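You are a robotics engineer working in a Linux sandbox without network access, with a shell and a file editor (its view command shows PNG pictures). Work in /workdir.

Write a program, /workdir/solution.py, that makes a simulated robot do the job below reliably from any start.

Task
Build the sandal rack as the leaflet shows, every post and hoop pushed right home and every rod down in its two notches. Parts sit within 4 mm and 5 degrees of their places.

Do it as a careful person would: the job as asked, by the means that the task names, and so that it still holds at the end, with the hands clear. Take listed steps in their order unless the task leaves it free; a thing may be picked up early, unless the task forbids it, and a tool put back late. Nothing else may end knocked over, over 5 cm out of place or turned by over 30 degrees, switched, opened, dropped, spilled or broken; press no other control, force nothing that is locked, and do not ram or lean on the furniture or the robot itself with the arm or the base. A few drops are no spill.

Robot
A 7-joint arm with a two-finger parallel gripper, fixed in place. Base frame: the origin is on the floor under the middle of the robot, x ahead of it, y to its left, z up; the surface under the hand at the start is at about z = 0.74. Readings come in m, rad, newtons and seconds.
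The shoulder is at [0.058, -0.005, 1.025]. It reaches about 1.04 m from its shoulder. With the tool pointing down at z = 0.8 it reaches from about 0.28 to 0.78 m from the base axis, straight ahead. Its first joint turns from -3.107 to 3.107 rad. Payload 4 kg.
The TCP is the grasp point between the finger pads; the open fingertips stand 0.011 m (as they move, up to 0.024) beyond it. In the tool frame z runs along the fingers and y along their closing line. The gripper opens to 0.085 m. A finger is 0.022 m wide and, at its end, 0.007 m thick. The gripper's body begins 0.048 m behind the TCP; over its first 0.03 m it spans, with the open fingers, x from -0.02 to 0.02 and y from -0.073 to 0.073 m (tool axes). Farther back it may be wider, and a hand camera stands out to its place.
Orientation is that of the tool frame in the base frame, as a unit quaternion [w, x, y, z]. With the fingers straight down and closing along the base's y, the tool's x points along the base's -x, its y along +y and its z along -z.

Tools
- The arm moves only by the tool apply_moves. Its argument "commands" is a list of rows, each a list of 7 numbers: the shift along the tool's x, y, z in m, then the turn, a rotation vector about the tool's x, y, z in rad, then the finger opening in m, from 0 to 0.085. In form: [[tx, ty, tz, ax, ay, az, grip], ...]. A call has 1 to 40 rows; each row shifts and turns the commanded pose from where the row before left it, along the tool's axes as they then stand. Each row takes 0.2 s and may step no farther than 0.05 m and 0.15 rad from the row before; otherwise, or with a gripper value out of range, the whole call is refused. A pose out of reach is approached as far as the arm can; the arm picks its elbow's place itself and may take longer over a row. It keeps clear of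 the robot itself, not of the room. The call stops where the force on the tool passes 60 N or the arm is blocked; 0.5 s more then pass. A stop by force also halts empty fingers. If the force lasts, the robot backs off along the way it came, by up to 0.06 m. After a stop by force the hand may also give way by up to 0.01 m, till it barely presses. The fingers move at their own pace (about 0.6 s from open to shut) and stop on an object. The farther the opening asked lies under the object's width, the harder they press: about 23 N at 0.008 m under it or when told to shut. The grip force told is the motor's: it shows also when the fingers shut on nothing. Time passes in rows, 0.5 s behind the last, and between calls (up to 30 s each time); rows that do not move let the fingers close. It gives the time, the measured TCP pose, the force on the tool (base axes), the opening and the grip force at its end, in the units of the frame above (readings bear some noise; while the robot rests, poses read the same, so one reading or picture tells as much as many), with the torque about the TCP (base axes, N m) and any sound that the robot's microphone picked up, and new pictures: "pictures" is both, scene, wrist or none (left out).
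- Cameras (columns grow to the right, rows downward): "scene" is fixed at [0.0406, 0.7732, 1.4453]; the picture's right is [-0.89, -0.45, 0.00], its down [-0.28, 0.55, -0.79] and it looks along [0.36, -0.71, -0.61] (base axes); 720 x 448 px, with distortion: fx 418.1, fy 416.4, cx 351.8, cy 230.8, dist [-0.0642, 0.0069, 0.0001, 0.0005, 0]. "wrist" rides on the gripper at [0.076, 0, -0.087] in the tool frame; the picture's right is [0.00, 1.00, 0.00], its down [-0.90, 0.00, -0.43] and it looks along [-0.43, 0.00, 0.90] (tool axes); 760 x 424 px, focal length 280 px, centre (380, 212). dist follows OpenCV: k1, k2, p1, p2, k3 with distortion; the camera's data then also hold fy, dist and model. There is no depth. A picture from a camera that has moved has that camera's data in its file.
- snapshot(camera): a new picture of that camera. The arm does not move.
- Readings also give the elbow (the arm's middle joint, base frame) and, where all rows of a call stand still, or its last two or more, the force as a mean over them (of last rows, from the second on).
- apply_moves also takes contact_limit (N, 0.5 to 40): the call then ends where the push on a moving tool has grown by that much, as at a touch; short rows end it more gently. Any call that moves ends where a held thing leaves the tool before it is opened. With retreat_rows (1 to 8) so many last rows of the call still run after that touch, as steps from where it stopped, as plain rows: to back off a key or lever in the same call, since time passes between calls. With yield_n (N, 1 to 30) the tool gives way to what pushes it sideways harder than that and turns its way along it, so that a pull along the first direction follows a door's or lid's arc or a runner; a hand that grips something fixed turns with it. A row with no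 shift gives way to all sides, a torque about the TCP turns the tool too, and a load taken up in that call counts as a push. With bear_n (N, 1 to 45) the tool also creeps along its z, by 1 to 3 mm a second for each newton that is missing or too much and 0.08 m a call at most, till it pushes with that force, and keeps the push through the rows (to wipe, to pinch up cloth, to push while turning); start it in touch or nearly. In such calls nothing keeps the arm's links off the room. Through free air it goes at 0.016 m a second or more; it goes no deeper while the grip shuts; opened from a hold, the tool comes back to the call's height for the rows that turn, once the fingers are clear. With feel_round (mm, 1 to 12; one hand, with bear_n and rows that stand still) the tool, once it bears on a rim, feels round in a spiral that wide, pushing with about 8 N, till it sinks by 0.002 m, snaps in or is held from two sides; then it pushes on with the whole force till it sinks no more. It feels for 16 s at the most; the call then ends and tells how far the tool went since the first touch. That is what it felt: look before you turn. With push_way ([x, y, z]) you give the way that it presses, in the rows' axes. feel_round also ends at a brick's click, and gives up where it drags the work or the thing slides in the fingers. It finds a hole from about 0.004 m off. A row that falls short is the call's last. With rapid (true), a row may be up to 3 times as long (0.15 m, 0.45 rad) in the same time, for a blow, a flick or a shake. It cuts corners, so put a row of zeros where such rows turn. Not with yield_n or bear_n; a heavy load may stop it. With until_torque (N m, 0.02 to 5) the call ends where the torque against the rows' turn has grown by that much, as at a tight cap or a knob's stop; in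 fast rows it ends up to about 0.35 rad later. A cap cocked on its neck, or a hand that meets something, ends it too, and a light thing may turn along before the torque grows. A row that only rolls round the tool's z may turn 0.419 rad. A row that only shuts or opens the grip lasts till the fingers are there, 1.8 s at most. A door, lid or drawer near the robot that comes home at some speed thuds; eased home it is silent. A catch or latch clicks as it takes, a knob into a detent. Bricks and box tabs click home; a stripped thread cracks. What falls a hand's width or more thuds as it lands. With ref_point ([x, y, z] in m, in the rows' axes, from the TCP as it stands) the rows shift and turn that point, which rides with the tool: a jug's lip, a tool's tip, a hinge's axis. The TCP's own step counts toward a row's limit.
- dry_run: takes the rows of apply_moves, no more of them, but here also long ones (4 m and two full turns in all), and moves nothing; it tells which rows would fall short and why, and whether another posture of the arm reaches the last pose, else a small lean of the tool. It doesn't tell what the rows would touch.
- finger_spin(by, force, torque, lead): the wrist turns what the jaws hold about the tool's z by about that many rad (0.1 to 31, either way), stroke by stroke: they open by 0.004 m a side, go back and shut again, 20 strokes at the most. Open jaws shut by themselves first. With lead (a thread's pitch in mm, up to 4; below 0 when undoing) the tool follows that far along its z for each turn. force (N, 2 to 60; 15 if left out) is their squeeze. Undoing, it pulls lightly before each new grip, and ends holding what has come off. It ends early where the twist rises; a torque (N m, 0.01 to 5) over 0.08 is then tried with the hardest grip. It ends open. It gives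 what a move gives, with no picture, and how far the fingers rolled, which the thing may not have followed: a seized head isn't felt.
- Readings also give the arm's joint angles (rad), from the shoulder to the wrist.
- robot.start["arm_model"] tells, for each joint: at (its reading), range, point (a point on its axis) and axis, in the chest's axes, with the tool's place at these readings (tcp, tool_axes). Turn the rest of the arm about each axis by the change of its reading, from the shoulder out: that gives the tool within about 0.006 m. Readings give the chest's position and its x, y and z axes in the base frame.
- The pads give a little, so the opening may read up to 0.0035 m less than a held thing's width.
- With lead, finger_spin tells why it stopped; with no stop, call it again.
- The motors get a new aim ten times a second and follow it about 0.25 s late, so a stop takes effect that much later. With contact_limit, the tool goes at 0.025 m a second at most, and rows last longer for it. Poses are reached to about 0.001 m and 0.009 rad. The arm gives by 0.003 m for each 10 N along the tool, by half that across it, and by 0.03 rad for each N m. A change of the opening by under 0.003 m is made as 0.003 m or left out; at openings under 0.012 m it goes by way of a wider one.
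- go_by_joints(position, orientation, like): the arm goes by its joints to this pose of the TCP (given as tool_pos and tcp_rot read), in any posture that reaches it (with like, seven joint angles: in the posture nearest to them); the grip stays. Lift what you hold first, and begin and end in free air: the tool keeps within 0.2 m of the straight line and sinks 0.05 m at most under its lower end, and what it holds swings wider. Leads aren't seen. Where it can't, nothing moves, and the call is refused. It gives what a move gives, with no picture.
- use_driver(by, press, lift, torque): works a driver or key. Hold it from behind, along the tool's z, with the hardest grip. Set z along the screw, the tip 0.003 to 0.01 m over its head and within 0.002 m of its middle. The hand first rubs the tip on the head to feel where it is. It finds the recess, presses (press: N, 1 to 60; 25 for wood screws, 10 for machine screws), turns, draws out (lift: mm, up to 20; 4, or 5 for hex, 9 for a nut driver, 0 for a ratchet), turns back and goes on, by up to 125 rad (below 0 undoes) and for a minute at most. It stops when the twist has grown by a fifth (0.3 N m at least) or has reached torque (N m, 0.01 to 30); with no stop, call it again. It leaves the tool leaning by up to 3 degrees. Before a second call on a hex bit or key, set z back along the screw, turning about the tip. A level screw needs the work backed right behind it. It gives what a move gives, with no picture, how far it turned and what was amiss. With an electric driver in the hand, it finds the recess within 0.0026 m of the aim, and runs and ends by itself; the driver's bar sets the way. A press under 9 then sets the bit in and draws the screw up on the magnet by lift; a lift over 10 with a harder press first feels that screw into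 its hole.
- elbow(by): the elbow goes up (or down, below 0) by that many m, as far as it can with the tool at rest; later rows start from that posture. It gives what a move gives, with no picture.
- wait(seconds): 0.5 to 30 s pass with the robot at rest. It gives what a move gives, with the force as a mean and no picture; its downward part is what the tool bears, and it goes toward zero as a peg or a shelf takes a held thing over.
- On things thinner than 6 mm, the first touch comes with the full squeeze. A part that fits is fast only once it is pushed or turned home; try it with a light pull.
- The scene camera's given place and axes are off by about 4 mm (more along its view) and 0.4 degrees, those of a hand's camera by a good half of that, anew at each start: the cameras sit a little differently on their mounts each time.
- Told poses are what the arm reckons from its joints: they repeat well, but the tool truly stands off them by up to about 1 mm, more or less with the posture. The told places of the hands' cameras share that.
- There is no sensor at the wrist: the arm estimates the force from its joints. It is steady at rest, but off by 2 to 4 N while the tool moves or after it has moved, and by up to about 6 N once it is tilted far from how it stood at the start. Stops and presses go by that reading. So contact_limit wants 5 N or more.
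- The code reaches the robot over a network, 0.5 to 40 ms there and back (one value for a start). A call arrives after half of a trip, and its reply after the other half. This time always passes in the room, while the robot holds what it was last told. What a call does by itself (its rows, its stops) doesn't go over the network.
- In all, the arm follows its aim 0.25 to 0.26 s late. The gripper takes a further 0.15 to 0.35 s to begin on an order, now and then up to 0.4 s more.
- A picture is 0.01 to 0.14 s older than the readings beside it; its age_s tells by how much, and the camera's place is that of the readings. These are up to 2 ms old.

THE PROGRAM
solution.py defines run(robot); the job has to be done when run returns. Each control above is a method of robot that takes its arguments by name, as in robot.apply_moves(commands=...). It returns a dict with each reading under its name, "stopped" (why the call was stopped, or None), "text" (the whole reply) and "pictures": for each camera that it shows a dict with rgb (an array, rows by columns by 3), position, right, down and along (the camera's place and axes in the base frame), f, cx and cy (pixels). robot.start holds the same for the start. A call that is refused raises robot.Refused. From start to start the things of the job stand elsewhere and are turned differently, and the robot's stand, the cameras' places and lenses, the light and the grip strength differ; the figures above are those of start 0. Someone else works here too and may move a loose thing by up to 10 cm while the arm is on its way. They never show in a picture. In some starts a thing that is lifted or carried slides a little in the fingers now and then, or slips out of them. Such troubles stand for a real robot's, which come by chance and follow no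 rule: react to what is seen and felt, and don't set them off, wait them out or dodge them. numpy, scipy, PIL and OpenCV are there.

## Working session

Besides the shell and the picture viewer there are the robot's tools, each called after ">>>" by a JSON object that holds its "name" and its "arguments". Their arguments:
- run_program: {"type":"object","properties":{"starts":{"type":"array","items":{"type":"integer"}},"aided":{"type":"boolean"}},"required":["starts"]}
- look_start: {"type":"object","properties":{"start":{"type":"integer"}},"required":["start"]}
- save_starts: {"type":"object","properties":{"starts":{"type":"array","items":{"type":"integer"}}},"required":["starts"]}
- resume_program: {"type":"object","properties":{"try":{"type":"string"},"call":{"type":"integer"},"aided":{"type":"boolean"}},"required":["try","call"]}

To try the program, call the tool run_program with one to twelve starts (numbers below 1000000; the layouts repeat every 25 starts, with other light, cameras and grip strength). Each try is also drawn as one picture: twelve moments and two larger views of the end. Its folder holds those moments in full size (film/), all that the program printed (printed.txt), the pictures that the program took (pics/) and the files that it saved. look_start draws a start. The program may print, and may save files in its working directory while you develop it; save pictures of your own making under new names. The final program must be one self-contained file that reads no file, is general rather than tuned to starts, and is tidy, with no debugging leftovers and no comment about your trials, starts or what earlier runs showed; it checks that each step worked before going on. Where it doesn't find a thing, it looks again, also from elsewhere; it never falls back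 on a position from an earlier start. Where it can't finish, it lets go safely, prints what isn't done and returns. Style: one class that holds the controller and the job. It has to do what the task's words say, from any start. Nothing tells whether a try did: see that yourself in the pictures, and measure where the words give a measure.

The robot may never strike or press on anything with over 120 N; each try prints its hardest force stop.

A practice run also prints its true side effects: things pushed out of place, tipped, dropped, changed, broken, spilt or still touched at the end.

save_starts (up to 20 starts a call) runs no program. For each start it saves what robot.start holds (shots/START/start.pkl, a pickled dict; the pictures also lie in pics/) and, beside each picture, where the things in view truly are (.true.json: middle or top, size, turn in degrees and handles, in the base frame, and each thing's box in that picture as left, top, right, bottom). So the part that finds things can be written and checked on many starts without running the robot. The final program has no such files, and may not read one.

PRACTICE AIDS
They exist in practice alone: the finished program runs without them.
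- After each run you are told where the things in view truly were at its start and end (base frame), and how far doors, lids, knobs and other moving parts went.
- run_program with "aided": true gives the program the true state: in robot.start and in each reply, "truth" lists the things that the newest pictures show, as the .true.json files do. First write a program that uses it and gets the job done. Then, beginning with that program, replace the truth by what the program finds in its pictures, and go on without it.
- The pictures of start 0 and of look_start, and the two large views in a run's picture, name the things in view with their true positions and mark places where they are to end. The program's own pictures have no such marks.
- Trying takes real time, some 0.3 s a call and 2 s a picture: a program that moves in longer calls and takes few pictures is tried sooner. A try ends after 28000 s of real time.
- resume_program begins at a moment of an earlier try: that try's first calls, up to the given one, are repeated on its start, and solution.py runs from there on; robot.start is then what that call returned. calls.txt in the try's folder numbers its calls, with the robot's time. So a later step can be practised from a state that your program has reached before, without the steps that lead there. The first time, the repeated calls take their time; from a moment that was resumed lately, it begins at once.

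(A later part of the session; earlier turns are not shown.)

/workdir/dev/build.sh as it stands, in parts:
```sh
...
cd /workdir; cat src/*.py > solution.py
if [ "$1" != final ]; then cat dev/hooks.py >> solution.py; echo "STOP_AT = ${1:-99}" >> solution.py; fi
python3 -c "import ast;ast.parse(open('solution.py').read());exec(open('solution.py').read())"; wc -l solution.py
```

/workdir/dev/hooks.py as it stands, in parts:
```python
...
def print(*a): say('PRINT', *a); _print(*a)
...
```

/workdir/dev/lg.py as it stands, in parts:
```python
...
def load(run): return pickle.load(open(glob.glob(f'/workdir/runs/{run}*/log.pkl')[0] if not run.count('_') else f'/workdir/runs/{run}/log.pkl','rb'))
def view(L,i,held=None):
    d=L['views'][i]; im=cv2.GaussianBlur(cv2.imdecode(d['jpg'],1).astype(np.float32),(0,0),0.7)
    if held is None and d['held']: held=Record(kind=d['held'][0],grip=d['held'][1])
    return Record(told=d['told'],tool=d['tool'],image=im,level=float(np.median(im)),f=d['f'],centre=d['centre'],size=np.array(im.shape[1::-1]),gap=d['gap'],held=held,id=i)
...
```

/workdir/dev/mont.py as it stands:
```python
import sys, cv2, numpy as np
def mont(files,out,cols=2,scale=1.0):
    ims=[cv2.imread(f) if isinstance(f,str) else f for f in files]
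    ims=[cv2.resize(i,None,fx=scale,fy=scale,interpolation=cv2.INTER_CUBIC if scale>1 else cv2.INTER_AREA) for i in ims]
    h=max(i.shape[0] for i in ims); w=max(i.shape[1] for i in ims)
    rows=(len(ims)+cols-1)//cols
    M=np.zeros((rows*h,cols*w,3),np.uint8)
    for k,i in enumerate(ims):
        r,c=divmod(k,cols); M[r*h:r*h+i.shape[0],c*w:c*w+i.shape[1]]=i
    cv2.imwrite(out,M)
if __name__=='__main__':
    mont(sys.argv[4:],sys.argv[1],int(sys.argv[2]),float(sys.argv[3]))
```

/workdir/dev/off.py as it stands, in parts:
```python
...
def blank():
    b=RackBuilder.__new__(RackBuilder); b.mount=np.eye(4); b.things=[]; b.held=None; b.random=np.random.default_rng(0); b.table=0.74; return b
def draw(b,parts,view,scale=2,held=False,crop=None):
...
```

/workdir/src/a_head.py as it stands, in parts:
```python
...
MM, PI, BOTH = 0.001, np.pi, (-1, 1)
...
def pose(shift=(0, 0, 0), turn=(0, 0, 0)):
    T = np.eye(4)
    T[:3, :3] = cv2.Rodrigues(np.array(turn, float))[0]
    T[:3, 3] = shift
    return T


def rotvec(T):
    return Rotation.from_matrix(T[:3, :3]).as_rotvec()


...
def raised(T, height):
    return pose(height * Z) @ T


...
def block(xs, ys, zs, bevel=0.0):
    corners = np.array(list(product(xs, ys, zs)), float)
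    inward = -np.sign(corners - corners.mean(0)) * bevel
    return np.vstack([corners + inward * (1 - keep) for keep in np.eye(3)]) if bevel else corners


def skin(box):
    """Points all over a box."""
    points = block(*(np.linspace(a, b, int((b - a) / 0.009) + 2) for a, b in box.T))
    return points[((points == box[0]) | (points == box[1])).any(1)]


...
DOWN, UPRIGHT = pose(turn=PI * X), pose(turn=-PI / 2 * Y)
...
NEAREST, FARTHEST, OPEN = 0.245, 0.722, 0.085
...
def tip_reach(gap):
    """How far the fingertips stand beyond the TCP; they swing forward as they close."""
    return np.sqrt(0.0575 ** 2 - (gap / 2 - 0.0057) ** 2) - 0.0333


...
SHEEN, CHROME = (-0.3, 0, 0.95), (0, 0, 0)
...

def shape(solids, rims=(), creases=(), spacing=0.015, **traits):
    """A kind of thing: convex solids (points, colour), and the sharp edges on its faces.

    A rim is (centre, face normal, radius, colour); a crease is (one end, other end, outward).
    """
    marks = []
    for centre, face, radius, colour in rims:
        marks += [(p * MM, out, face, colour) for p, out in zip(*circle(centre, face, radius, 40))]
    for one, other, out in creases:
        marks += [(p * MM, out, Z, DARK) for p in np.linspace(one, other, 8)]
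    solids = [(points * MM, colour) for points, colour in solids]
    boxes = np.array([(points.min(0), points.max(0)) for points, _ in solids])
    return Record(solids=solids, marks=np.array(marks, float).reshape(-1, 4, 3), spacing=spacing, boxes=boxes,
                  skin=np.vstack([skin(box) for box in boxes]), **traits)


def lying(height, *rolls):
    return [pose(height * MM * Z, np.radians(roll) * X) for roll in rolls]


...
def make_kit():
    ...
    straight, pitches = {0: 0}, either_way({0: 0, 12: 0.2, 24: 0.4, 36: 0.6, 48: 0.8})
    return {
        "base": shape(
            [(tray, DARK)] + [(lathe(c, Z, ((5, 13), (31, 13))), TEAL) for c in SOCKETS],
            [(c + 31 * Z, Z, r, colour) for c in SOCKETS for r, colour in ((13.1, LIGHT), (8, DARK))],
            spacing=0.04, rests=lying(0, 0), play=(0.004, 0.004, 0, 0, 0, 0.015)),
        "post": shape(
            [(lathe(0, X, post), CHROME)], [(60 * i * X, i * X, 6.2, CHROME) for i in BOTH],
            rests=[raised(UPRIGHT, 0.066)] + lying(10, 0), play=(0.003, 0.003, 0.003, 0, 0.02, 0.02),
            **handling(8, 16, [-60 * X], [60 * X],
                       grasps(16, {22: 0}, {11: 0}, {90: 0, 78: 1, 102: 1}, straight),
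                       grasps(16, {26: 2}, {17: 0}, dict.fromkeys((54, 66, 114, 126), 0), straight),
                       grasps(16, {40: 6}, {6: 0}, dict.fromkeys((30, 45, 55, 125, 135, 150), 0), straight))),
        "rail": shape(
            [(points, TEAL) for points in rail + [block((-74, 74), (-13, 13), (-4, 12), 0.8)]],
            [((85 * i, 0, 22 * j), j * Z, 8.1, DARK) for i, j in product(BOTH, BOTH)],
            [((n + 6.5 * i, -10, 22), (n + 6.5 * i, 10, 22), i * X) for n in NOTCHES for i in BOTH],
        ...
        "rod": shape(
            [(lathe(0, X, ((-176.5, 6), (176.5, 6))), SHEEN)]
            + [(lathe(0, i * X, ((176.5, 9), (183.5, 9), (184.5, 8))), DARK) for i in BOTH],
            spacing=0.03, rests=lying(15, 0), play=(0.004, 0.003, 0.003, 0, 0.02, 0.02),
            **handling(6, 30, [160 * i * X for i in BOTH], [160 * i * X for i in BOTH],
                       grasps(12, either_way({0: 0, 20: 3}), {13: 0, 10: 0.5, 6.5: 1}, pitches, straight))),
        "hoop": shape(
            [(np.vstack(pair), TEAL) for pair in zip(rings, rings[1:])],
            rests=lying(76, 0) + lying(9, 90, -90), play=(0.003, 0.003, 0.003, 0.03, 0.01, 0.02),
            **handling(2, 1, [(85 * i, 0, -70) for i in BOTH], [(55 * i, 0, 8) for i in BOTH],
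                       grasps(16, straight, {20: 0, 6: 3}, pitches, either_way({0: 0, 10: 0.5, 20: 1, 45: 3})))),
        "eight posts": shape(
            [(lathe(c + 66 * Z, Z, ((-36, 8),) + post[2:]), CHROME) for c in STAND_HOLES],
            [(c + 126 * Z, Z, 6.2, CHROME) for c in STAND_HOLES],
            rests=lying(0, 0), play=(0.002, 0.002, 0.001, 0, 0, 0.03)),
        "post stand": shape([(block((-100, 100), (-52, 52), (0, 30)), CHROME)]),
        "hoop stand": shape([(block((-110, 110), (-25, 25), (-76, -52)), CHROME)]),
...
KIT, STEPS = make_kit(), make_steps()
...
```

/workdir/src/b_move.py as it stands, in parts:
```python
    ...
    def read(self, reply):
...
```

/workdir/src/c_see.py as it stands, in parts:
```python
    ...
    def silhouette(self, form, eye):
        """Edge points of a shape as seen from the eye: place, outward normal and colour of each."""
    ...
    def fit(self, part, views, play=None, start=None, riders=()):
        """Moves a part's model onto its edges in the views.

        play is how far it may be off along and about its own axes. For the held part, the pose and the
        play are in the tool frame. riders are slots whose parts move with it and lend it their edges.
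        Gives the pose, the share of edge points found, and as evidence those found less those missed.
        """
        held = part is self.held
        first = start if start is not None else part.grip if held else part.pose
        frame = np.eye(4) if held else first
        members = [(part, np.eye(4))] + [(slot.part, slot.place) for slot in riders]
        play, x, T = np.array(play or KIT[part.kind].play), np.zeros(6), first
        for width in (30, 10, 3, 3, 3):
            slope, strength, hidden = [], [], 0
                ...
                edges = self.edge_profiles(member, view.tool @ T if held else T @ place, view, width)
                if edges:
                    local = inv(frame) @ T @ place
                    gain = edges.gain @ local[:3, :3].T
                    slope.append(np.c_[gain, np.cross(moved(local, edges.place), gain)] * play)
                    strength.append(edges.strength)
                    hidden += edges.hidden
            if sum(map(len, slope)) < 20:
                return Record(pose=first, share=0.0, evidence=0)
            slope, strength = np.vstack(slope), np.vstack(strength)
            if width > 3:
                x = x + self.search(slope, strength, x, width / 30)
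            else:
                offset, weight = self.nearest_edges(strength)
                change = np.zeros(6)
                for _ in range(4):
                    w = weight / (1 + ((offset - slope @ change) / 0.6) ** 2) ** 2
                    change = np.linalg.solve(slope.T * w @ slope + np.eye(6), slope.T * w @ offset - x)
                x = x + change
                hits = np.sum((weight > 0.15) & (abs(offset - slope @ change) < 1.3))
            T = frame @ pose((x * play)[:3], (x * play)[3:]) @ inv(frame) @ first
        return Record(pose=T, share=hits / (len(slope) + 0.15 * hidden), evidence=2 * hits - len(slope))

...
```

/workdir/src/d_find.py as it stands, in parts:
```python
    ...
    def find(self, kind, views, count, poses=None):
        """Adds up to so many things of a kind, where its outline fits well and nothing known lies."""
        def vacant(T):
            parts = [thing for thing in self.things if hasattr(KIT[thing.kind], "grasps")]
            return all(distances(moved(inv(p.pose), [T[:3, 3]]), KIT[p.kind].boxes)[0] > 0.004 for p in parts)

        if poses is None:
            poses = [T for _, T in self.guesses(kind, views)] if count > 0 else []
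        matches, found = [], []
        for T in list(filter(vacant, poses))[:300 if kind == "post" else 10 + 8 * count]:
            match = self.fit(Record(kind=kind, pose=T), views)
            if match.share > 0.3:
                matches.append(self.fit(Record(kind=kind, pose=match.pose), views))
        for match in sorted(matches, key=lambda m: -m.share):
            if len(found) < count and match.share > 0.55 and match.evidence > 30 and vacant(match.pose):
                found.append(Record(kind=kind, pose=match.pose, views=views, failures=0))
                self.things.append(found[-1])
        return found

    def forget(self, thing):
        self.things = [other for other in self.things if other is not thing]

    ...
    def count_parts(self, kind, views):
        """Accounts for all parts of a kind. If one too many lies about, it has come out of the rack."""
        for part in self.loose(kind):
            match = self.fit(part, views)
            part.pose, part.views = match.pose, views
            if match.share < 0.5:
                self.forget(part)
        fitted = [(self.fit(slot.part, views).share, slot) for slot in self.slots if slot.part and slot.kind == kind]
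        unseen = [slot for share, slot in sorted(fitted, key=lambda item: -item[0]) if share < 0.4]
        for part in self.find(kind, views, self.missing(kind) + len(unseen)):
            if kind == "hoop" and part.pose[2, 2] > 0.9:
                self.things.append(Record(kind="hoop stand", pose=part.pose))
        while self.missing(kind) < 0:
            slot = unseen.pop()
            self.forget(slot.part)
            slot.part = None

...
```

View /workdir/pics/a.png

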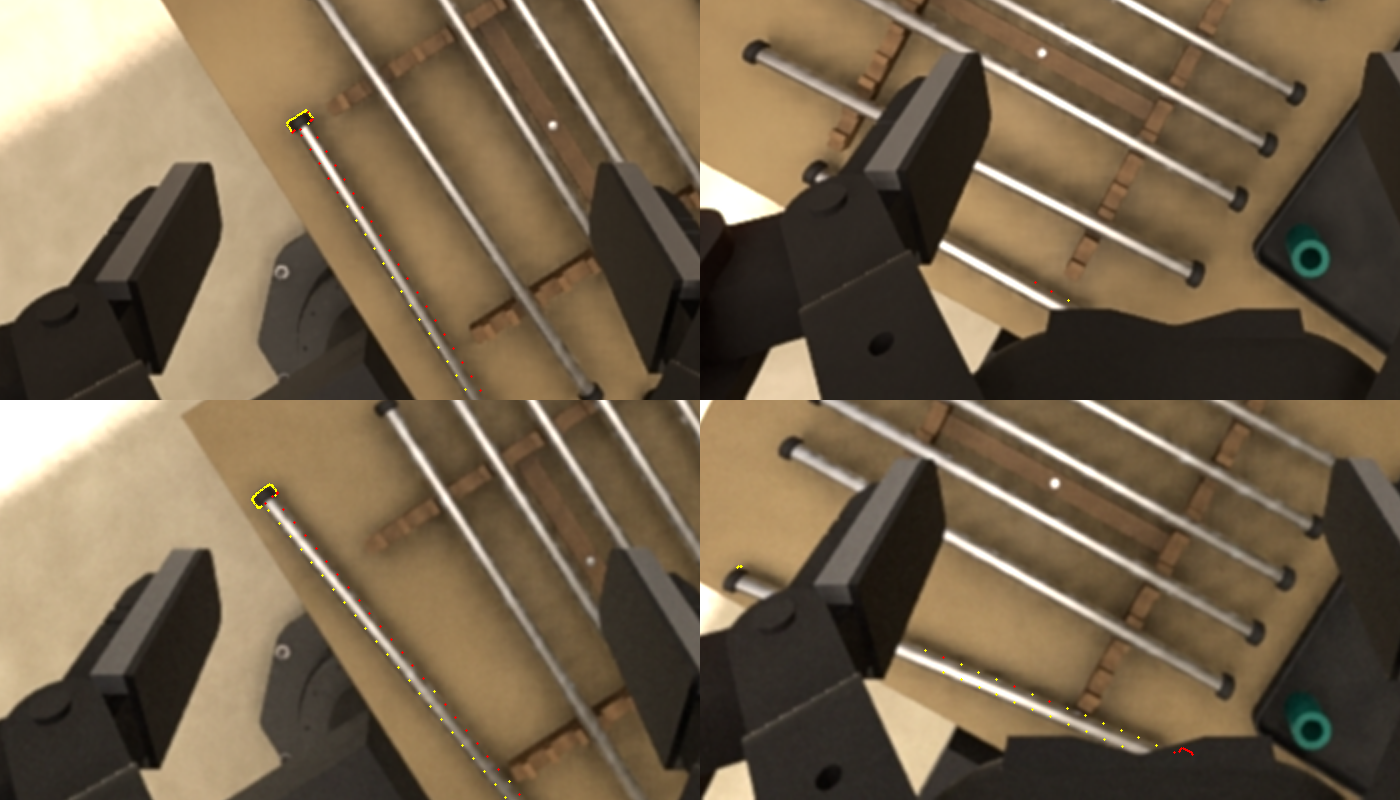

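```bash
cd /workdir/dev; python3 - <<'EOF'
from off import *
b=blank(); e=b.silhouette(KIT['rod'],np.array((0.02,0.0,0.42))); print(len(e)); print(e[:70:9,0]*1e3,e[:70:9,2])
EOF
```

```text
126
[[ 175.34   -4.39    2.45]
 [  67.75   -4.5    -0.02]
 [ -44.03   -4.5    -0.02]
 [-155.81   -4.5    -0.02]
 [-104.23    4.5    -0.02]
 [   7.55    4.5    -0.02]
 [ 119.33    4.5    -0.02]
 [-176.5    -8.89   -1.11]] [[-0.3   0.    0.95]
 [-0.3   0.    0.95]
 [-0.3   0.    0.95]
 [-0.3   0.    0.95]
 [-0.3   0.    0.95]
 [-0.3   0.    0.95]
 [-0.3   0.    0.95]
 [-0.58 -0.58 -0.58]]
```

```bash
cd /workdir; cat > dev/ed.py <<'EOF'
def sub(p,a,b):
    p='/workdir/'+p; s=open(p).read(); assert s.count(a)>=1,(p,a); open(p,'w').write(s.replace(a,b))
def between(p,a,b,new):
    p='/workdir/'+p; s=open(p).read(); i=s.index(a); j=s.index(b,i) if b else len(s); open(p,'w').write(s[:i]+new+s[j:])
A,B,C,D,E,F,H='src/a_head.py','src/b_move.py','src/c_see.py','src/d_find.py','src/e_plan.py','src/f_job.py','dev/hooks.py'
EOF
cd dev; python3 - <<'EOF'
from ed import *
sub(A,'def shape(solids, rims=(), creases=(), spacing=0.015, **traits):','def shape(solids, rims=(), creases=(), spacing=0.015, enough=0.42, **traits):')
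sub(A,'''a crease is (one end, other end, outward).
''','''a crease is (one end, other end, outward).
    The thing counts as seen where at least the share "enough" of its edge points is found.
''')
sub(A,'skin=np.vstack([skin(box) for box in boxes]), **traits)','skin=np.vstack([skin(box) for box in boxes]), enough=enough, **traits)')
sub(A,'            rests=[raised(UPRIGHT, 0.066)] + lying(10, 0),','            enough=0.55, rests=[raised(UPRIGHT, 0.066)] + lying(10, 0),')
sub(A,'            rests=lying(76, 0) + lying(9, 90, -90),','            enough=0.55, rests=lying(76, 0) + lying(9, 90, -90),')
sub(C,'Record(pose=first, share=0.0, evidence=0)','Record(pose=first, hits=0, share=0.0, evidence=0)')
sub(C,'Record(pose=T, share=hits','Record(pose=T, hits=hits, share=hits')
sub(C,'Gives the pose, the share of edge points found, and as evidence those found less those missed.','Gives the pose, the number and the share of edge points found, and as evidence the hits less the misses.')
sub(D,'match.share > 0.55 and match.evidence > 30','match.share > KIT[kind].enough and match.hits > 80')
sub(D,'''            if match.share < 0.5:
                self.forget(part)''','''            if match.share < KIT[kind].enough:
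                self.forget(part)''')
EOF
cd ..; dev/build.sh
```

```text
1123 solution.py
```

>>> {"name": "run_program", "arguments": {"starts": [23,16,13,0], "aided": true}}

```text
start 23: the program ran to its end; ended at 1725 s after 567 calls; force stops 0; side effects: none; picture: runs/013_start23/film.png
truly, at the start (base frame, m): rack base middle [0.447, -0.04, 0.755], turned -177.0 degrees; short post middle [0.333, -0.445, 0.806], turned -90.0 degrees; short post middle [0.333, -0.495, 0.806], turned -90.0 degrees; side rail middle [0.546, -0.379, 0.762], turned 88.0 degrees; side rail middle [0.551, -0.585, 0.762], turned 74.0 degrees; shelf rod middle [0.318, 0.29, 0.758], turned -90.0 degrees; shelf rod middle [0.363, 0.29, 0.758], turned -90.0 degrees; shelf rod middle [0.408, 0.29, 0.758], turned -90.0 degrees; short post middle [0.387, -0.445, 0.806], turned -90.0 degrees; short post middle [0.387, -0.495, 0.806], turned -90.0 degrees; short post middle [0.387, -0.545, 0.806], turned -90.0 degrees; short post middle [0.387, -0.595, 0.806], turned -90.0 degrees; side rail middle [0.664, -0.714, 0.762], turned -117.0 degrees; shelf rod middle [0.453, 0.29, 0.758], turned -90.0 degrees; shelf rod middle [0.496, 0.29, 0.758], turned -90.0 degrees; shelf rod middle [0.543, 0.29, 0.758], turned -90.0 degrees
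truly, at the end (base frame, m): rack base middle [0.449, -0.039, 0.755], turned -177.0 degrees; short post middle [0.293, -0.132, 0.929], turned -42.0 degrees; short post middle [0.614, -0.115, 0.929], turned -42.0 degrees; short post middle [0.293, -0.132, 0.805], turned -64.0 degrees; short post middle [0.613, -0.115, 0.805], turned -87.0 degrees; side rail middle [0.289, -0.047, 0.867], turned 3.0 degrees; side rail middle [0.609, -0.03, 0.867], turned 3.0 degrees; shelf rod middle [0.447, 0.011, 0.884], turned -177.0 degrees; shelf rod middle [0.448, -0.039, 0.884], turned -177.0 degrees; shelf rod middle [0.447, 0.012, 1.008], turned -177.0 degrees; short post middle [0.604, 0.055, 0.805], turned -41.0 degrees; short post middle [0.284, 0.038, 0.929], turned -64.0 degrees; short post middle [0.284, 0.038, 0.805], turned 27.0 degrees; short post middle [0.605, 0.055, 0.929], turned -19.0 degrees; side rail middle [0.288, -0.047, 0.991], turned -177.0 degrees; side rail middle [0.609, -0.03, 0.991], turned 3.0 degrees
Setback: a rod does not sit right.
Setback: a rod does not sit right.
Setback: no post lies where it can be taken.
Setback: no post lies where it can be taken.
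Setback: no post lies where it can be taken.
Setback: no post lies where it can be taken.
Setback: no post lies where it can be taken.
Setback: no post lies where it can be taken.
Setback: no post lies where it can be taken.
Not done: a post of step 5.
filled 19 calls 567 views 257 real 1547 cpu 309 po0.4/0.1 po0.6/0.8[8] po0.3/0.9 po0.8/0.8 ra0.5/-0.5[1] ra0.9/0.7 ro0.7/-0.5 ro2.0/0.7 ro6.5/3.3 ro4.5/3.9 ro3.3/2.7 po0.9/1.0 po2.0/1.8 po0.8/0.7 po1.3/1.8 ra1.1/0.5[1] ra0.6/0.2 ro0.9/-1.1 ro0.1/-0.1 ro0.4/-0.4 ho1.4/2.7 ho0.1/-0.4 ho0.3/-0.4[1]

start 16: the program ran to its end; ended at 1083 s after 327 calls; force stops 0; side effects: none; picture: runs/013_start16/film.png
truly, at the start (base frame, m): rack base middle [0.459, -0.028, 0.755], turned 7.0 degrees; short post middle [0.333, -0.345, 0.806], turned -90.0 degrees; short post middle [0.333, -0.395, 0.806], turned -90.0 degrees; side rail middle [0.481, -0.278, 0.762], turned 93.0 degrees; side rail middle [0.617, -0.369, 0.762], turned -103.0 degrees; shelf rod middle [0.292, 0.423, 0.754], turned -87.0 degrees; shelf rod middle [0.364, 0.39, 0.758], turned -90.0 degrees; shelf rod middle [0.409, 0.39, 0.758], turned -90.0 degrees; short post middle [0.387, -0.345, 0.806], turned -90.0 degrees; short post middle [0.387, -0.395, 0.806], turned -90.0 degrees; short post middle [0.387, -0.445, 0.806], turned -90.0 degrees; side rail middle [0.63, -0.597, 0.762], turned 84.0 degrees; side rail middle [0.528, -0.495, 0.762], turned -72.0 degrees; shelf rod middle [0.454, 0.39, 0.758], turned -90.0 degrees; shelf rod middle [0.496, 0.39, 0.758], turned -90.0 degrees; shelf rod middle [0.544, 0.39, 0.758], turned -90.0 degrees
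truly, at the end (base frame, m): 
Setback: a rail does not sit right.
Setback: no rail lies where it can be taken.
Setback: no rail lies where it can be taken.
Setback: no rail lies where it can be taken.
Setback: no rail lies where it can be taken.
Setback: no rail lies where it can be taken.
Setback: no rail lies where it can be taken.
Not done: a rail of step 6.
Not done: a rod of step 7.
Not done: a rod of step 7.
Not done: a rod of step 7.
Not done: a hoop of step 8.
Not done: a hoop of step 8.
filled 14 calls 327 views 166 real 955 cpu 216 po0.6/1.1 po0.4/0.0 po0.3/0.2 po0.4/0.7 ra0.3/-0.1 ra0.2/-0.3 ro1.9/0.0 ro2.1/0.3 ro1.0/-0.3 po0.4/-0.2 po0.2/0.8 po0.6/-0.2 po0.7/0.3 ra0.3/-0.3 rainf/inf

start 13: the program ran to its end; ended at 1187 s after 368 calls; force stops 0; side effects: none; picture: runs/013_start13/film.png
truly, at the start (base frame, m): rack base middle [0.502, -0.068, 0.755], turned -87.0 degrees; short post middle [0.333, -0.395, 0.806], turned -90.0 degrees; short post middle [0.333, -0.445, 0.806], turned -90.0 degrees; short post middle [0.333, -0.495, 0.806], turned -90.0 degrees; short post middle [0.333, -0.545, 0.806], turned -90.0 degrees; side rail middle [0.62, -0.322, 0.762], turned -87.0 degrees; side rail middle [0.643, -0.422, 0.762], turned -103.0 degrees; shelf rod middle [0.278, 0.319, 0.749], turned -86.0 degrees; shelf rod middle [0.363, 0.34, 0.758], turned -90.0 degrees; shelf rod middle [0.408, 0.34, 0.758], turned -90.0 degrees; short post middle [0.387, -0.395, 0.806], turned -90.0 degrees; short post middle [0.387, -0.445, 0.806], turned -90.0 degrees; short post middle [0.387, -0.495, 0.806], turned -90.0 degrees; short post middle [0.387, -0.545, 0.806], turned -90.0 degrees; side rail middle [0.722, -0.616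, 0.762], turned 108.0 degrees; side rail middle [0.53, -0.513, 0.762], turned -76.0 degrees
truly, at the end (base frame, m): rack base middle [0.504, -0.068, 0.755], turned -87.0 degrees; short post middle [0.428, -0.233, 0.929], turned -87.0 degrees; short post middle [0.411, 0.087, 0.805], turned 3.0 degrees; short post middle [0.411, 0.087, 0.929], turned -20.0 degrees; short post middle [0.597, -0.223, 0.805], turned -65.0 degrees; side rail middle [0.513, -0.228, 0.867], turned -87.0 degrees; side rail middle [0.495, 0.092, 0.867], turned -87.0 degrees; shelf rod middle [0.278, 0.319, 0.749], turned -86.0 degrees; shelf rod middle [0.363, 0.34, 0.758], turned -90.0 degrees; shelf rod middle [0.408, 0.34, 0.758], turned -90.0 degrees; short post middle [0.598, -0.223, 0.929], turned -87.0 degrees; short post middle [0.58, 0.097, 0.929], turned -65.0 degrees; short post middle [0.428, -0.232, 0.805], turned -65.0 degrees; side rail middle [0.722, -0.614, 0.762], turned 107.0 degrees; side rail middle [0.512, -0.228, 0.991], turned -87.0 degrees; shelf rod middle [0.454, -0.071, 0.884], turned 93.0 degrees
Setback: a rod does not sit right.
Setback: a rail sat askew in the fingers.
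Setback: a rail sat askew in the fingers.
Setback: the fingers did not get round a post.
Setback: no post lies where it can be taken.
Setback: no post lies where it can be taken.
Setback: no post lies where it can be taken.
Setback: no post lies where it can be taken.
Not done: a post of step 5.
Not done: a rail of step 6.
Not done: a rod of step 7.
Not done: a rod of step 7.
Not done: a rod of step 7.
Not done: a hoop of step 8.
Not done: a hoop of step 8.
filled 13 calls 368 views 180 real 1011 cpu 213 po0.2/-0.2 po0.5/0.5 po1.0/0.8 po0.2/-0.5 ra0.1/0.0 ra0.3/-0.4[1] ro1.8/0.6 ro0.3/0.2 ro1.6/4.1 ro1.7/-0.1 po0.4/-0.6 po1.0/-0.0[1] po0.4/-0.5 po0.5/-0.2 ra0.3/-0.3

start 0: the program ran to its end; ended at 948 s after 280 calls; force stops 0; side effects: none; picture: runs/013_start0/film.png
truly, at the start (base frame, m): rack base middle [0.52, -0.15, 0.755], turned -83.0 degrees; short post middle [0.333, -0.445, 0.806], turned -90.0 degrees; short post middle [0.333, -0.495, 0.806], turned -90.0 degrees; short post middle [0.333, -0.545, 0.806], turned -90.0 degrees; short post middle [0.333, -0.595, 0.806], turned -90.0 degrees; side rail middle [0.33, -0.255, 0.762], turned 4.0 degrees; side rail middle [0.647, -0.448, 0.762], turned 104.0 degrees; shelf rod middle [0.318, 0.29, 0.758], turned -90.0 degrees; shelf rod middle [0.363, 0.29, 0.758], turned -90.0 degrees; shelf rod middle [0.408, 0.29, 0.758], turned -90.0 degrees; short post middle [0.387, -0.445, 0.806], turned -90.0 degrees; short post middle [0.387, -0.495, 0.806], turned -90.0 degrees; short post middle [0.387, -0.545, 0.806], turned -90.0 degrees; short post middle [0.387, -0.595, 0.806], turned -90.0 degrees; side rail middle [0.542, -0.538, 0.762], turned -101.0 degrees; side rail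 middle [0.553, -0.669, 0.762], turned 127.0 degrees
truly, at the end (base frame, m): rack base middle [0.52, -0.15, 0.755], turned -83.0 degrees; short post middle [0.623, -0.299, 0.805], turned -89.0 degrees; short post middle [0.585, 0.019, 0.805], turned -39.0 degrees; short post middle [0.332, -0.544, 0.806], turned -83.0 degrees; short post middle [0.333, -0.594, 0.806], turned -90.0 degrees; side rail middle [0.539, -0.309, 0.867], turned 97.0 degrees; side rail middle [0.647, -0.448, 0.762], turned 104.0 degrees; shelf rod middle [0.318, 0.29, 0.758], turned -90.0 degrees; shelf rod middle [0.361, 0.288, 0.758], turned -90.0 degrees; shelf rod middle [0.408, 0.29, 0.758], turned -90.0 degrees; short post middle [0.455, -0.32, 0.805], turned -38.0 degrees; short post middle [0.416, -0.002, 0.805], turned 6.0 degrees; short post middle [0.386, -0.54, 0.806], turned -101.0 degrees; short post middle [0.439, -0.564, 0.748], turned -4.0 degrees; side rail middle [0.501, 0.008, 0.867], turned -83.0 degrees; side rail middle [0.553, -0.669, 0.762], turned 127.0 degrees
Setback: a rod slipped out of the fingers.
Setback: something is in the hand's way.
Setback: something is in the hand's way.
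Setback: something is in the hand's way.
Setback: something is in the hand's way.
Setback: something is in the hand's way.
Setback: something is in the hand's way.
Not done: a post of step 2.
Not done: a rod of step 4.
Not done: a rod of step 4.
Not done: a rod of step 4.
Not done: a post of step 5.
Not done: a post of step 5.
Not done: a post of step 5.
Not done: a post of step 5.
Not done: a rail of step 6.
Not done: a rail of step 6.
Not done: a rod of step 7.
Not done: a rod of step 7.
Not done: a rod of step 7.
Not done: a hoop of step 8.
Not done: a hoop of step 8.
filled 5 calls 280 views 142 real 818 cpu 183 po0.0/-0.3 po0.3/-0.7 po0.4/-0.9 po0.3/-1.0 ra0.2/-0.3 ra0.2/-0.5
```

```bash
cd /workdir/runs; sed -n '/SLOT 6/,$p' 013_start0/trace.txt | grep -v 'fit [0-9]* \(hoop\|rod\)' | head -64 | cut -c1-170; for r in 13 23; do echo == $r; grep -n 'find post' 013_start$r/trace.txt | cut -c1-150 | sed -n 2,5p; done
```

```text
SLOT 6 rod call 115 view 55 t 346.1
    plan [363.2 290.6 757.3] g 0.5 cost 0.6 tilt 0 [-0.   0.5 -0.8]
    probe 117 10 left [ 0.9 -0.5 -0. ] z 841.5 F [0.9, 0.3, 0.1]  gap 0.0323
    probe 118 8 left [-0.1 -0.4 -0.1] z 771.2 F [1.5, 0.2, 2.2]  gap 0.0323
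    probe 120 30 left [ 1.2  0.1 -0.4] z 810.9 F [0.4, -0.9, -2.6]  gap 0.0117
    SOUND 121 ['heard: thud']
    STOP 121 stopped in row 6: the held thing left the tool; the commanded pose is now the measured one [ 0.3  0.4 -0.6  1.7  0.3  1.1  0.5] [0.3753, 0.2785, 0.9531] [0.2
PRINT Setback: a rod slipped out of the fingers.
    fit 66 base [63, 64, 65] [-0.1, 0.1, 0.0, 0.0, 0.0, 0.2] 0.85 2317
    fit 69 rail [63, 64, 65] [-0.2, -0.1, -0.1, -3.6, 1.1, 0.4] 0.94 625
    fit 70 rail [63, 64, 65] [-0.1, 0.1, -0.1, 0.7, 1.0, -1.2] 0.95 1049
    fit 71 rail [63, 64, 65] [-0.0, 0.1, 0.2, 0.5, 1.0, 2.0] 0.9 862
    fit 72 rail [63, 64, 65] [-0.1, -0.2, 0.2, -3.8, -0.8, -0.5] 0.88 560
    fit 79 post [63, 64, 65] [-0.2, -0.2, -0.4, -1.7, 4.7, 0.0] 0.73 71
    fit 80 post [63, 64, 65] [-0.2, -0.4, 0.4, 4.3, 7.1, 0.0] 0.74 64
    fit 81 post [63, 64, 65] [-0.0, -0.2, -0.4, 15.7, 3.5, 0.1] 0.79 107
    fit 82 post [63, 64, 65] [0.2, -0.0, 0.7, -1.6, 2.5, 0.0] 0.76 109
    fit 83 post [63, 64, 65] [-0.1, 0.2, -0.0, -2.0, -5.9, 0.0] 0.47 49
    fit 84 post [63, 64, 65] [-0.5, -0.4, 0.0, -4.3, -2.4, 0.0] 0.57 54
    fit 85 post [63, 64, 65] [0.4, -0.3, 0.0, -2.6, 1.1, -0.0] 0.52 26
    fit 86 post [63, 64, 65] [0.0, 0.0, 0.0, 0.0, -0.0, -0.0] 0.0 0
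  find post 1 [[732, -190, 752, 0.57, 65.0]] views 58
SLOT 3 post call 129 view 66 t 390.7
    plan [ 333.8 -545.3  806.4] g 0 cost 0.0 tilt 0 [ 0.   1.2 -0.3]
    probe 131 10 left [-0.2 -0.2  0.1] z 922.7 F [-0.3, 0.7, 0.2]  gap 0.0363
    fit 87 post [66] [-0.4, 0.6, -0.7, -2.2, 1.1, 0.0] 0.91 115
    fit 88 post [65, 66, 66] [-0.3, 0.4, 0.2, 2.1, 5.5, 0.0] 0.85 289
    probe 132 8 left [ 0.1 -0.2 -0.3] z 852.4 F [1.0, 0.9, 1.9]  gap 0.0363
    probe 134 30 left [ 0.  -0.4 -0.1] z 892.4 F [0.7, -0.2, -1.1]  gap 0.0161
    fit 89 post [67] [0.0, 0.0, -0.0, 3.3, 0.0, -0.0] 0.76 100
    probe 137 10 left [ 1.  -0.2 52.4] z 975.0 F [1.1, 1.4, 1.0] stop gap 0.0161
PRINT Setback: something is in the hand's way.
    probe 141 10 left [0.2 0.  1.5] z 924.0 F [1.5, 2.5, 0.1]  gap 0.0161
    probe 142 6 left [ 0.   0.7 -0.4] z 882.1 F [1.2, 0.3, 0.9]  gap 0.0161
    settle 3 [[0.2, -0.3, 0.5]]
    probe 146 6 left [0.  0.  5.3] z 852.3 F [1.9, 0.4, 0.7] stop gap 0.0161
    fit 90 base [77, 78, 79] [0.1, 0.1, 0.0, 0.0, 0.0, 0.4] 0.84 2642
    fit 93 rail [77, 78, 79] [0.2, 0.3, 0.2, -0.8, -2.9, -1.1] 0.96 675
    fit 94 rail [77, 78, 79] [0.1, -0.0, 0.2, -2.0, 0.6, 0.3] 0.94 1077
    fit 95 rail [77, 78, 79] [0.0, 0.0, -0.0, 0.5, 0.3, 0.4] 0.9 905
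    fit 96 rail [77, 78, 79] [-0.1, -0.1, 0.0, 0.5, 0.7, 0.6] 0.87 687
    fit 103 post [77, 78, 79] [0.1, 0.3, -0.1, 1.8, 4.4, 0.0] 0.77 155
    fit 104 post [77, 78, 79] [0.1, 0.7, 0.6, -1.0, 1.6, -0.0] 0.87 261
    fit 105 post [77, 78, 79] [-0.0, -0.3, -0.2, -7.7, 2.2, -0.0] 0.81 207
    fit 106 post [77, 78, 79] [-0.4, -0.8, 0.8, -1.7, 0.1, 2.5] 0.52 30
    fit 107 post [77, 78, 79] [-0.7, 1.3, 0.1, -4.9, -11.1, -0.1] 0.79 185
    fit 108 post [77, 78, 79] [-0.2, 0.2, -0.0, -3.8, -0.1, 0.0] 0.56 72
    fit 109 post [77, 78, 79] [-0.2, 0.5, -0.0, -1.0, 0.3, 0.0] 0.51 57
    fit 110 post [77, 78, 79] [-0.1, 0.1, -0.0, -1.3, -2.9, -0.0] 0.52 61
  find post 1 [] views 72
SLOT 3 post call 156 view 80 t 480.5
    plan [ 388.4 -544.8  806.5] g 0 cost 0.1 tilt 0 [ 0.   1.2 -0.2]
    probe 158 10 left [ 0.2  0.5 -0.2] z 922.4 F [-0.3, 0.3, 2.6]  gap 0.0361
    fit 111 post [80] [-0.3, -0.1, -0.6, -1.0, 0.7, -0.0] 0.89 112
    fit 112 post [79, 80, 80] [-0.3, -0.1, -0.3, 1.0, 3.6, 0.0] 0.87 473
    probe 159 8 left [ 0.1  0.1 -0.9] z 851.5 F [1.3, 1.6, 1.0]  gap 0.0361
    probe 161 30 left [-0.3  0.2  0.4] z 891.8 F [1.8, -1.1, -1.6]  gap 0.0161
    fit 113 post [81] [0.0, 0.1, -0.0, 0.6, 0.0, 0.0] 0.83 126
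    probe 164 10 left [ 2.  -0.9 52.8] z 974.6 F [3.0, 0.6, 1.6] stop gap 0.0161
PRINT Setback: something is in the hand's way.
    probe 168 10 left [ 0.2 -0.1  0. ] z 921.4 F [0.1, 0.0, 1.4]  gap 0.0156
    probe 169 6 left [ 0.1  0.2 -0.5] z 880.9 F [1.7, 0.0, -0.4]  gap 0.0156
    settle 3 [[0.1, 0.3, 0.8]]
    probe 173 6 left [ 0.3 -0.8  5.2] z 851.4 F [1.7, -0.8, 1.4] stop gap 0.0156
== 13
268:  find post 2 [] views 75
452:  find post 3 [] views 125
483:  find post 3 [[706, -90, 759, 0.55, 63.0]] views 136
513:  find post 3 [] views 146
== 23
324:  find post 2 [] views 85
370:  find post 2 [] views 99
723:  find post 3 [[373, 191, 747, 0.58, 32.0]] views 201
749:  find post 3 [] views 209
```

```bash
cd /workdir/runs; grep -B7 'rod does not' 013_start23/trace.txt 013_start13/trace.txt -h | cut -c1-140; echo ==16; sed -n '/SLOT 14/,/PRINT/p' 013_start16/trace.txt | head -36 | cut -c1-170; echo ==13;  sed -n '/SLOT 14/,/PRINT/p' 013_start13/trace.txt | head -12 | cut -c1-170
```

```text
    fit 95 base [83, 84] [-0.1, -0.5, 0.0, 0.0, 0.0, -3.0] 0.7 500
    fit 96 rod [83, 84] [-6.4, 1.0, 2.9, 0.1, -2.4, 4.4] 0.81 197
    fit 97 rod [83, 84] [-2.4, 1.4, -2.1, 0.1, -2.4, 4.3] 0.8 188
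    fit 98 rod [83, 84] [-6.6, 1.2, -7.3, -0.1, 1.6, 3.4] 0.79 185
  inspect [6.5 3.3]
    TRUE rack base [0.449, -0.039, 0.755] -177.0 0 [0.74, 0.771]
    TRUE shelf rod [0.445, 0.011, 0.884] -177.0 0 [0.875, 0.893]
PRINT Setback: a rod does not sit right.
--
    fit 125 base [97, 98] [0.1, -0.2, 0.0, 0.0, 0.0, -3.6] 0.72 533
    fit 126 rod [97, 98] [-4.4, 0.6, 3.4, -0.1, 2.8, 0.7] 0.78 180
    fit 127 rod [97, 98] [3.8, 1.1, -1.9, 0.6, -11.9, 4.9] 0.79 180
    fit 128 rod [97, 98] [1.8, 1.2, -6.8, 0.3, -5.7, 2.8] 0.77 173
  inspect [4.5 3.9]
    TRUE rack base [0.449, -0.039, 0.755] -177.0 0 [0.74, 0.771]
    TRUE shelf rod [0.447, 0.011, 0.884] -177.0 11 [0.873, 0.894]
PRINT Setback: a rod does not sit right.
--
  peck [0. 0. 0.] [-1.8 -2.8] True
    fit 87 base [73, 74] [0.1, 0.5, 0.0, 0.0, 0.0, -1.7] 0.73 490
    fit 88 rod [73, 74] [0.8, -1.5, -0.2, 0.2, 0.0, 0.9] 0.68 116
    fit 89 rod [73, 74] [0.3, -1.6, -3.4, -12.1, -0.7, -1.6] 0.71 134
    fit 90 rod [73, 74] [0.3, -1.7, -8.8, -12.1, -0.7, -1.6] 0.71 133
  inspect [1.6 4.1]
    TRUE rack base [0.504, -0.068, 0.755] -87.0 0 [0.74, 0.771]
PRINT Setback: a rod does not sit right.
==16
SLOT 14 rail call 246 view 108 t 732.9
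    plan [ 629.9 -597.   762.3] g 0.6 cost 2.7 tilt 36 [0.7 0.8 1.9]
    probe 250 10 left [-0.4  0.  -1.1] z 851.9 F [-0.5, 0.6, 0.4]  gap 0.046
    fit 135 rail [108] [-0.1, -0.4, 0.1, 0.0, -1.2, 1.5] 0.91 270
    fit 136 rail [8, 108, 108] [0.2, -0.4, -0.1, -0.4, -3.5, 1.6] 0.91 1270
    probe 252 8 left [0.3 1.6 0.1] z 783.0 F [0.3, 1.4, 1.1]  gap 0.046
    probe 254 30 left [-0.3 -0.6 -0. ] z 823.2 F [0.3, 0.3, -2.5]  gap 0.026
    fit 137 rail [109] [0.0, -0.5, -0.0, 3.0, -0.0, 0.0] 0.22 -163
    probe 256 10 left [-0.3 -0.4  0.4] z 1078.2 F [-0.7, 0.8, 0.0]  gap 0.026
    grip v 110 [0.1, 0.1, 0.4, 1.4, 0.1, 0.9] feet [[0.2, -0.0, 0.4], [0.1, 0.3, 0.4]] 0.26 -139
    fit 138 base [110] [0.3, 0.0, 0.0, 0.0, 0.0, 6.3] 0.73 112
    probe 258 6 left [0.6 0.3 0.2] z 1045.3 F [-1.1, -0.3, 0.7]  gap 0.026
    grip v 111 [-0.0, -0.0, -0.0, 0.4, 1.5, 0.3] feet [[0.1, -0.0, 0.1], [-0.1, 0.0, -0.1]] 0.3 -115
    fit 139 base [110, 111] [-0.0, 0.3, 0.0, 0.0, 0.0, 1.6] 0.69 187
    probe 259 6 left [-0.   0.3 -0.4] z 1035.7 F [-2.0, -1.5, 0.0]  gap 0.026
    settle 1 [[-0.2, 0.2, -0.7], [0.1, 0.2, -0.2]]
    probe 260 5 left [ 0.1 -0.   0.5] z 1025.2 F [-0.2, 2.3, 0.2]  gap 0.026
    grip v 112 [-0.0, 0.1, -0.2, 2.2, 4.0, 1.4] feet [[0.3, -0.1, 0.1], [-0.1, 0.3, -0.5]] 0.27 -131
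    probe 261 12 left [-0.6 -0.6  2.8] z 1007.8 F [-1.9, 0.5, 4.9]  gap 0.026
    grip v 113 [-0.2, 0.1, -0.9, 2.1, -3.0, 1.3] feet [[-0.4, -0.1, -1.0], [-0.1, 0.3, -0.6]] 0.2 -176
  peck [0. 0. 0.] [-3.1 -5.1] True
    fit 140 base [114, 115] [-0.1, -0.3, 0.0, 0.0, 0.0, -5.0] 0.76 533
    fit 141 rail [114, 115] [-6.1, 1.3, -2.4, -1.8, -2.1, 0.4] 0.17 -526
    fit 142 rail [114, 115] [-5.8, -7.7, 0.8, -0.3, -1.1, 5.9] 0.15 -586
    fit 143 rail [114, 115] [3.7, 0.2, 1.1, -0.4, 0.3, -6.6] 0.05 -668
  inspect [inf inf]
PRINT Setback: a rail does not sit right.
SLOT 14 rail call 272 view 124 t 821.1
PRINT Setback: no rail lies where it can be taken.
SLOT 14 rail call 284 view 133 t 871.6
PRINT Setback: no rail lies where it can be taken.
SLOT 14 rail call 294 view 141 t 919.1
PRINT Setback: no rail lies where it can be taken.
SLOT 14 rail call 306 view 150 t 967.1
PRINT Setback: no rail lies where it can be taken.
SLOT 14 rail call 316 view 158 t 1014.0
==13
SLOT 14 rail call 283 view 122 t 820.7
    plan [ 722.6 -615.7  761.6] g 10.6 cost 13.6 tilt 43 [ 0.7  0.8 -1.8]
    probe 285 10 left [0.4 0.7 0.1] z 844.4 F [0.9, 0.8, 1.0]  gap 0.07
    fit 167 rail [122] [0.3, 0.0, 0.9, -0.1, -0.5, -1.4] 0.91 298
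    fit 168 rail [82, 122, 122] [0.3, -0.0, 0.8, -4.3, -3.2, -0.9] 0.91 1052
    probe 286 8 left [ 0.4  0.1 -0.2] z 781.0 F [0.8, 1.9, 1.7]  gap 0.07
    probe 288 30 left [ 0.3  0.1 -1.2] z 821.5 F [-0.1, 1.8, 0.6]  gap 0.034
    probe 289 8 left [-0.4 -0.   2.1] z 783.6 F [-0.5, 1.4, 4.3]  gap 0.0336
PRINT Setback: a rail sat askew in the fingers.
SLOT 14 rail call 299 view 133 t 879.2
    plan [ 723.6 -618.3  763.7] g 5.2 cost 10.2 tilt 39 [-0.2  0.6 -0.9]
    probe 301 10 left [-0.2 -1.5  1.3] z 844.4 F [1.1, 0.1, 1.2]  gap 0.0584
```

```bash
cd /workdir/dev; python3 lg.py 013_start16 f137 f141.1 013_start13 f167 v123 013_start23 f126.1 f96.1 s=1 c=2
```

```text
(no output)
```

View /workdir/pics/a.png

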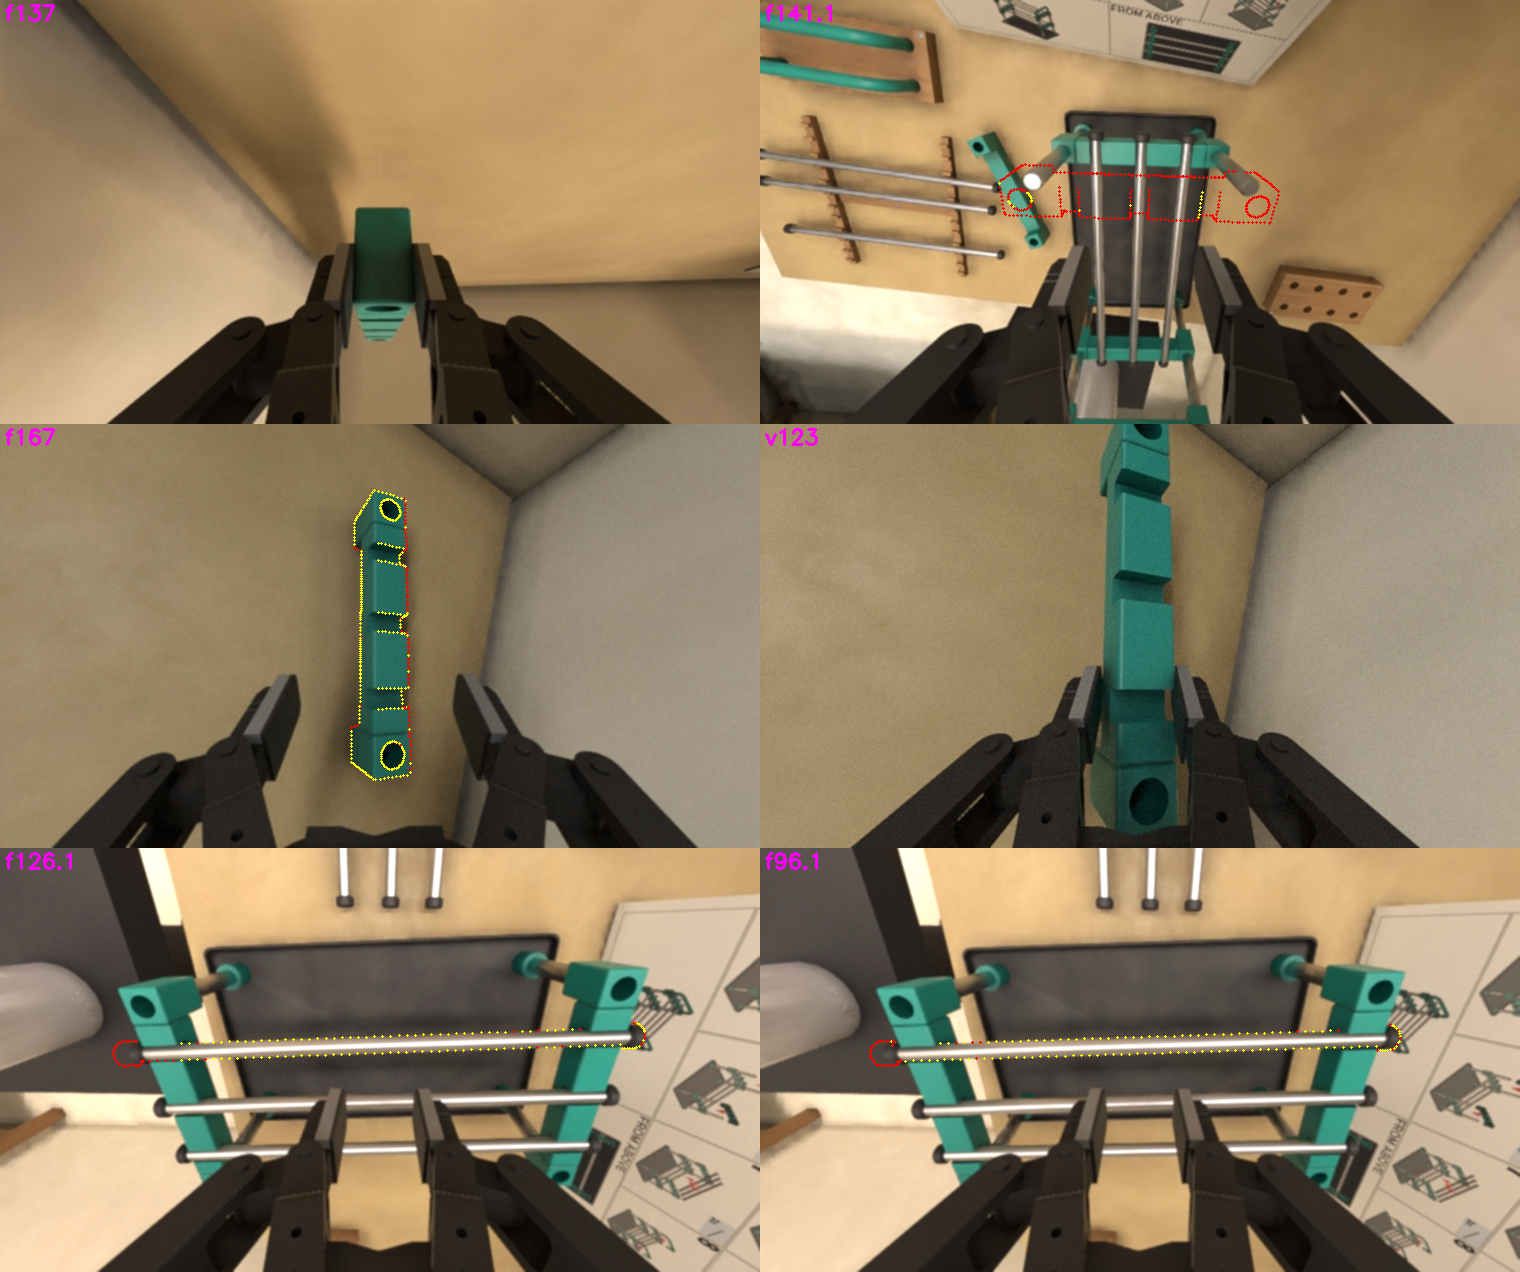

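```bash
cd /workdir/dev; python3 lg.py 013_start16 v111 v112 v113 v114 s=0.8 c=2; cat > t19.py <<'EOF'
from lg import *
tip=tip_reach(OPEN)/MM
KIT['pads']=shape([(block((-11,11),(42.5*i,49.5*i),(tip-37,tip)),CHROME) for i in BOTH])
import off; hb=off.hand_boxes; off.hand_boxes=lambda g: hb(g)[6:]
ims=[]
for run in ['011_start0','011_start10','011_start3','013_start13','013_start16','011_start23','013_start23']:
    L=load(run); b=blank(); b.mount=L['fits'][-1]['mount']; b.held=p=Record(kind='pads',grip=np.eye(4)); V=[view(L,i,p) for i in range(1,13)]
    m=b.fit(p,V,(0.002,0.002,0.002,0.01,0,0.01)); print(run,m.pose[:3,3]*1e3,rotvec(m.pose)*1e3,round(m.share,2),'gap',np.mean([v.gap for v in V]).round(4),'mount',b.mount[:3,3]*1e3,rotvec(b.mount)*1e3)
    ims.append(draw(b,[(p,m.pose)],V[2],4,held=True,crop=(1400,520)))
mont(ims[-1:],'/workdir/pics/b.png',1)
EOF
python3 t19.py
```

```text
011_start0 [-0.19 -0.01 -0.52] [-0.28  0.    0.1 ] 0.78 gap 0.0851 mount [ 1.95 -2.44  3.1 ] [ 0.38 -2.54  3.34]
011_start10 [-0.03  0.27 -0.14] [3.85 0.   5.69] 0.76 gap 0.0851 mount [0.36 1.02 2.16] [-0.24  0.25 -2.58]
011_start3 [-0.37 -0.23 -0.47] [0.76 0.   1.38] 0.79 gap 0.0851 mount [-1.46  0.31  2.03] [ 3.89 -0.66  0.83]
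013_start13 [-0.05 -0.07 -0.61] [3.01 0.   5.69] 0.74 gap 0.0852 mount [ 0.88 -1.09 -1.01] [0.03 4.03 0.75]
013_start16 [-0.28 -0.03 -0.96] [3.33 0.   2.79] 0.75 gap 0.0853 mount [-2.02 -0.44  6.12] [2.7  3.55 0.98]
011_start23 [-0.08 -1.41 -0.4 ] [-2.89  0.   -4.94] 0.72 gap 0.0851 mount [-0.95 -1.22 -4.07] [-1.59  0.25  1.97]
013_start23 [-0.17 -1.39 -0.64] [ -6.87   0.   -10.79] 0.71 gap 0.0851 mount [-0.96 -0.98 -4.28] [-0.83  1.15  2.31]
```

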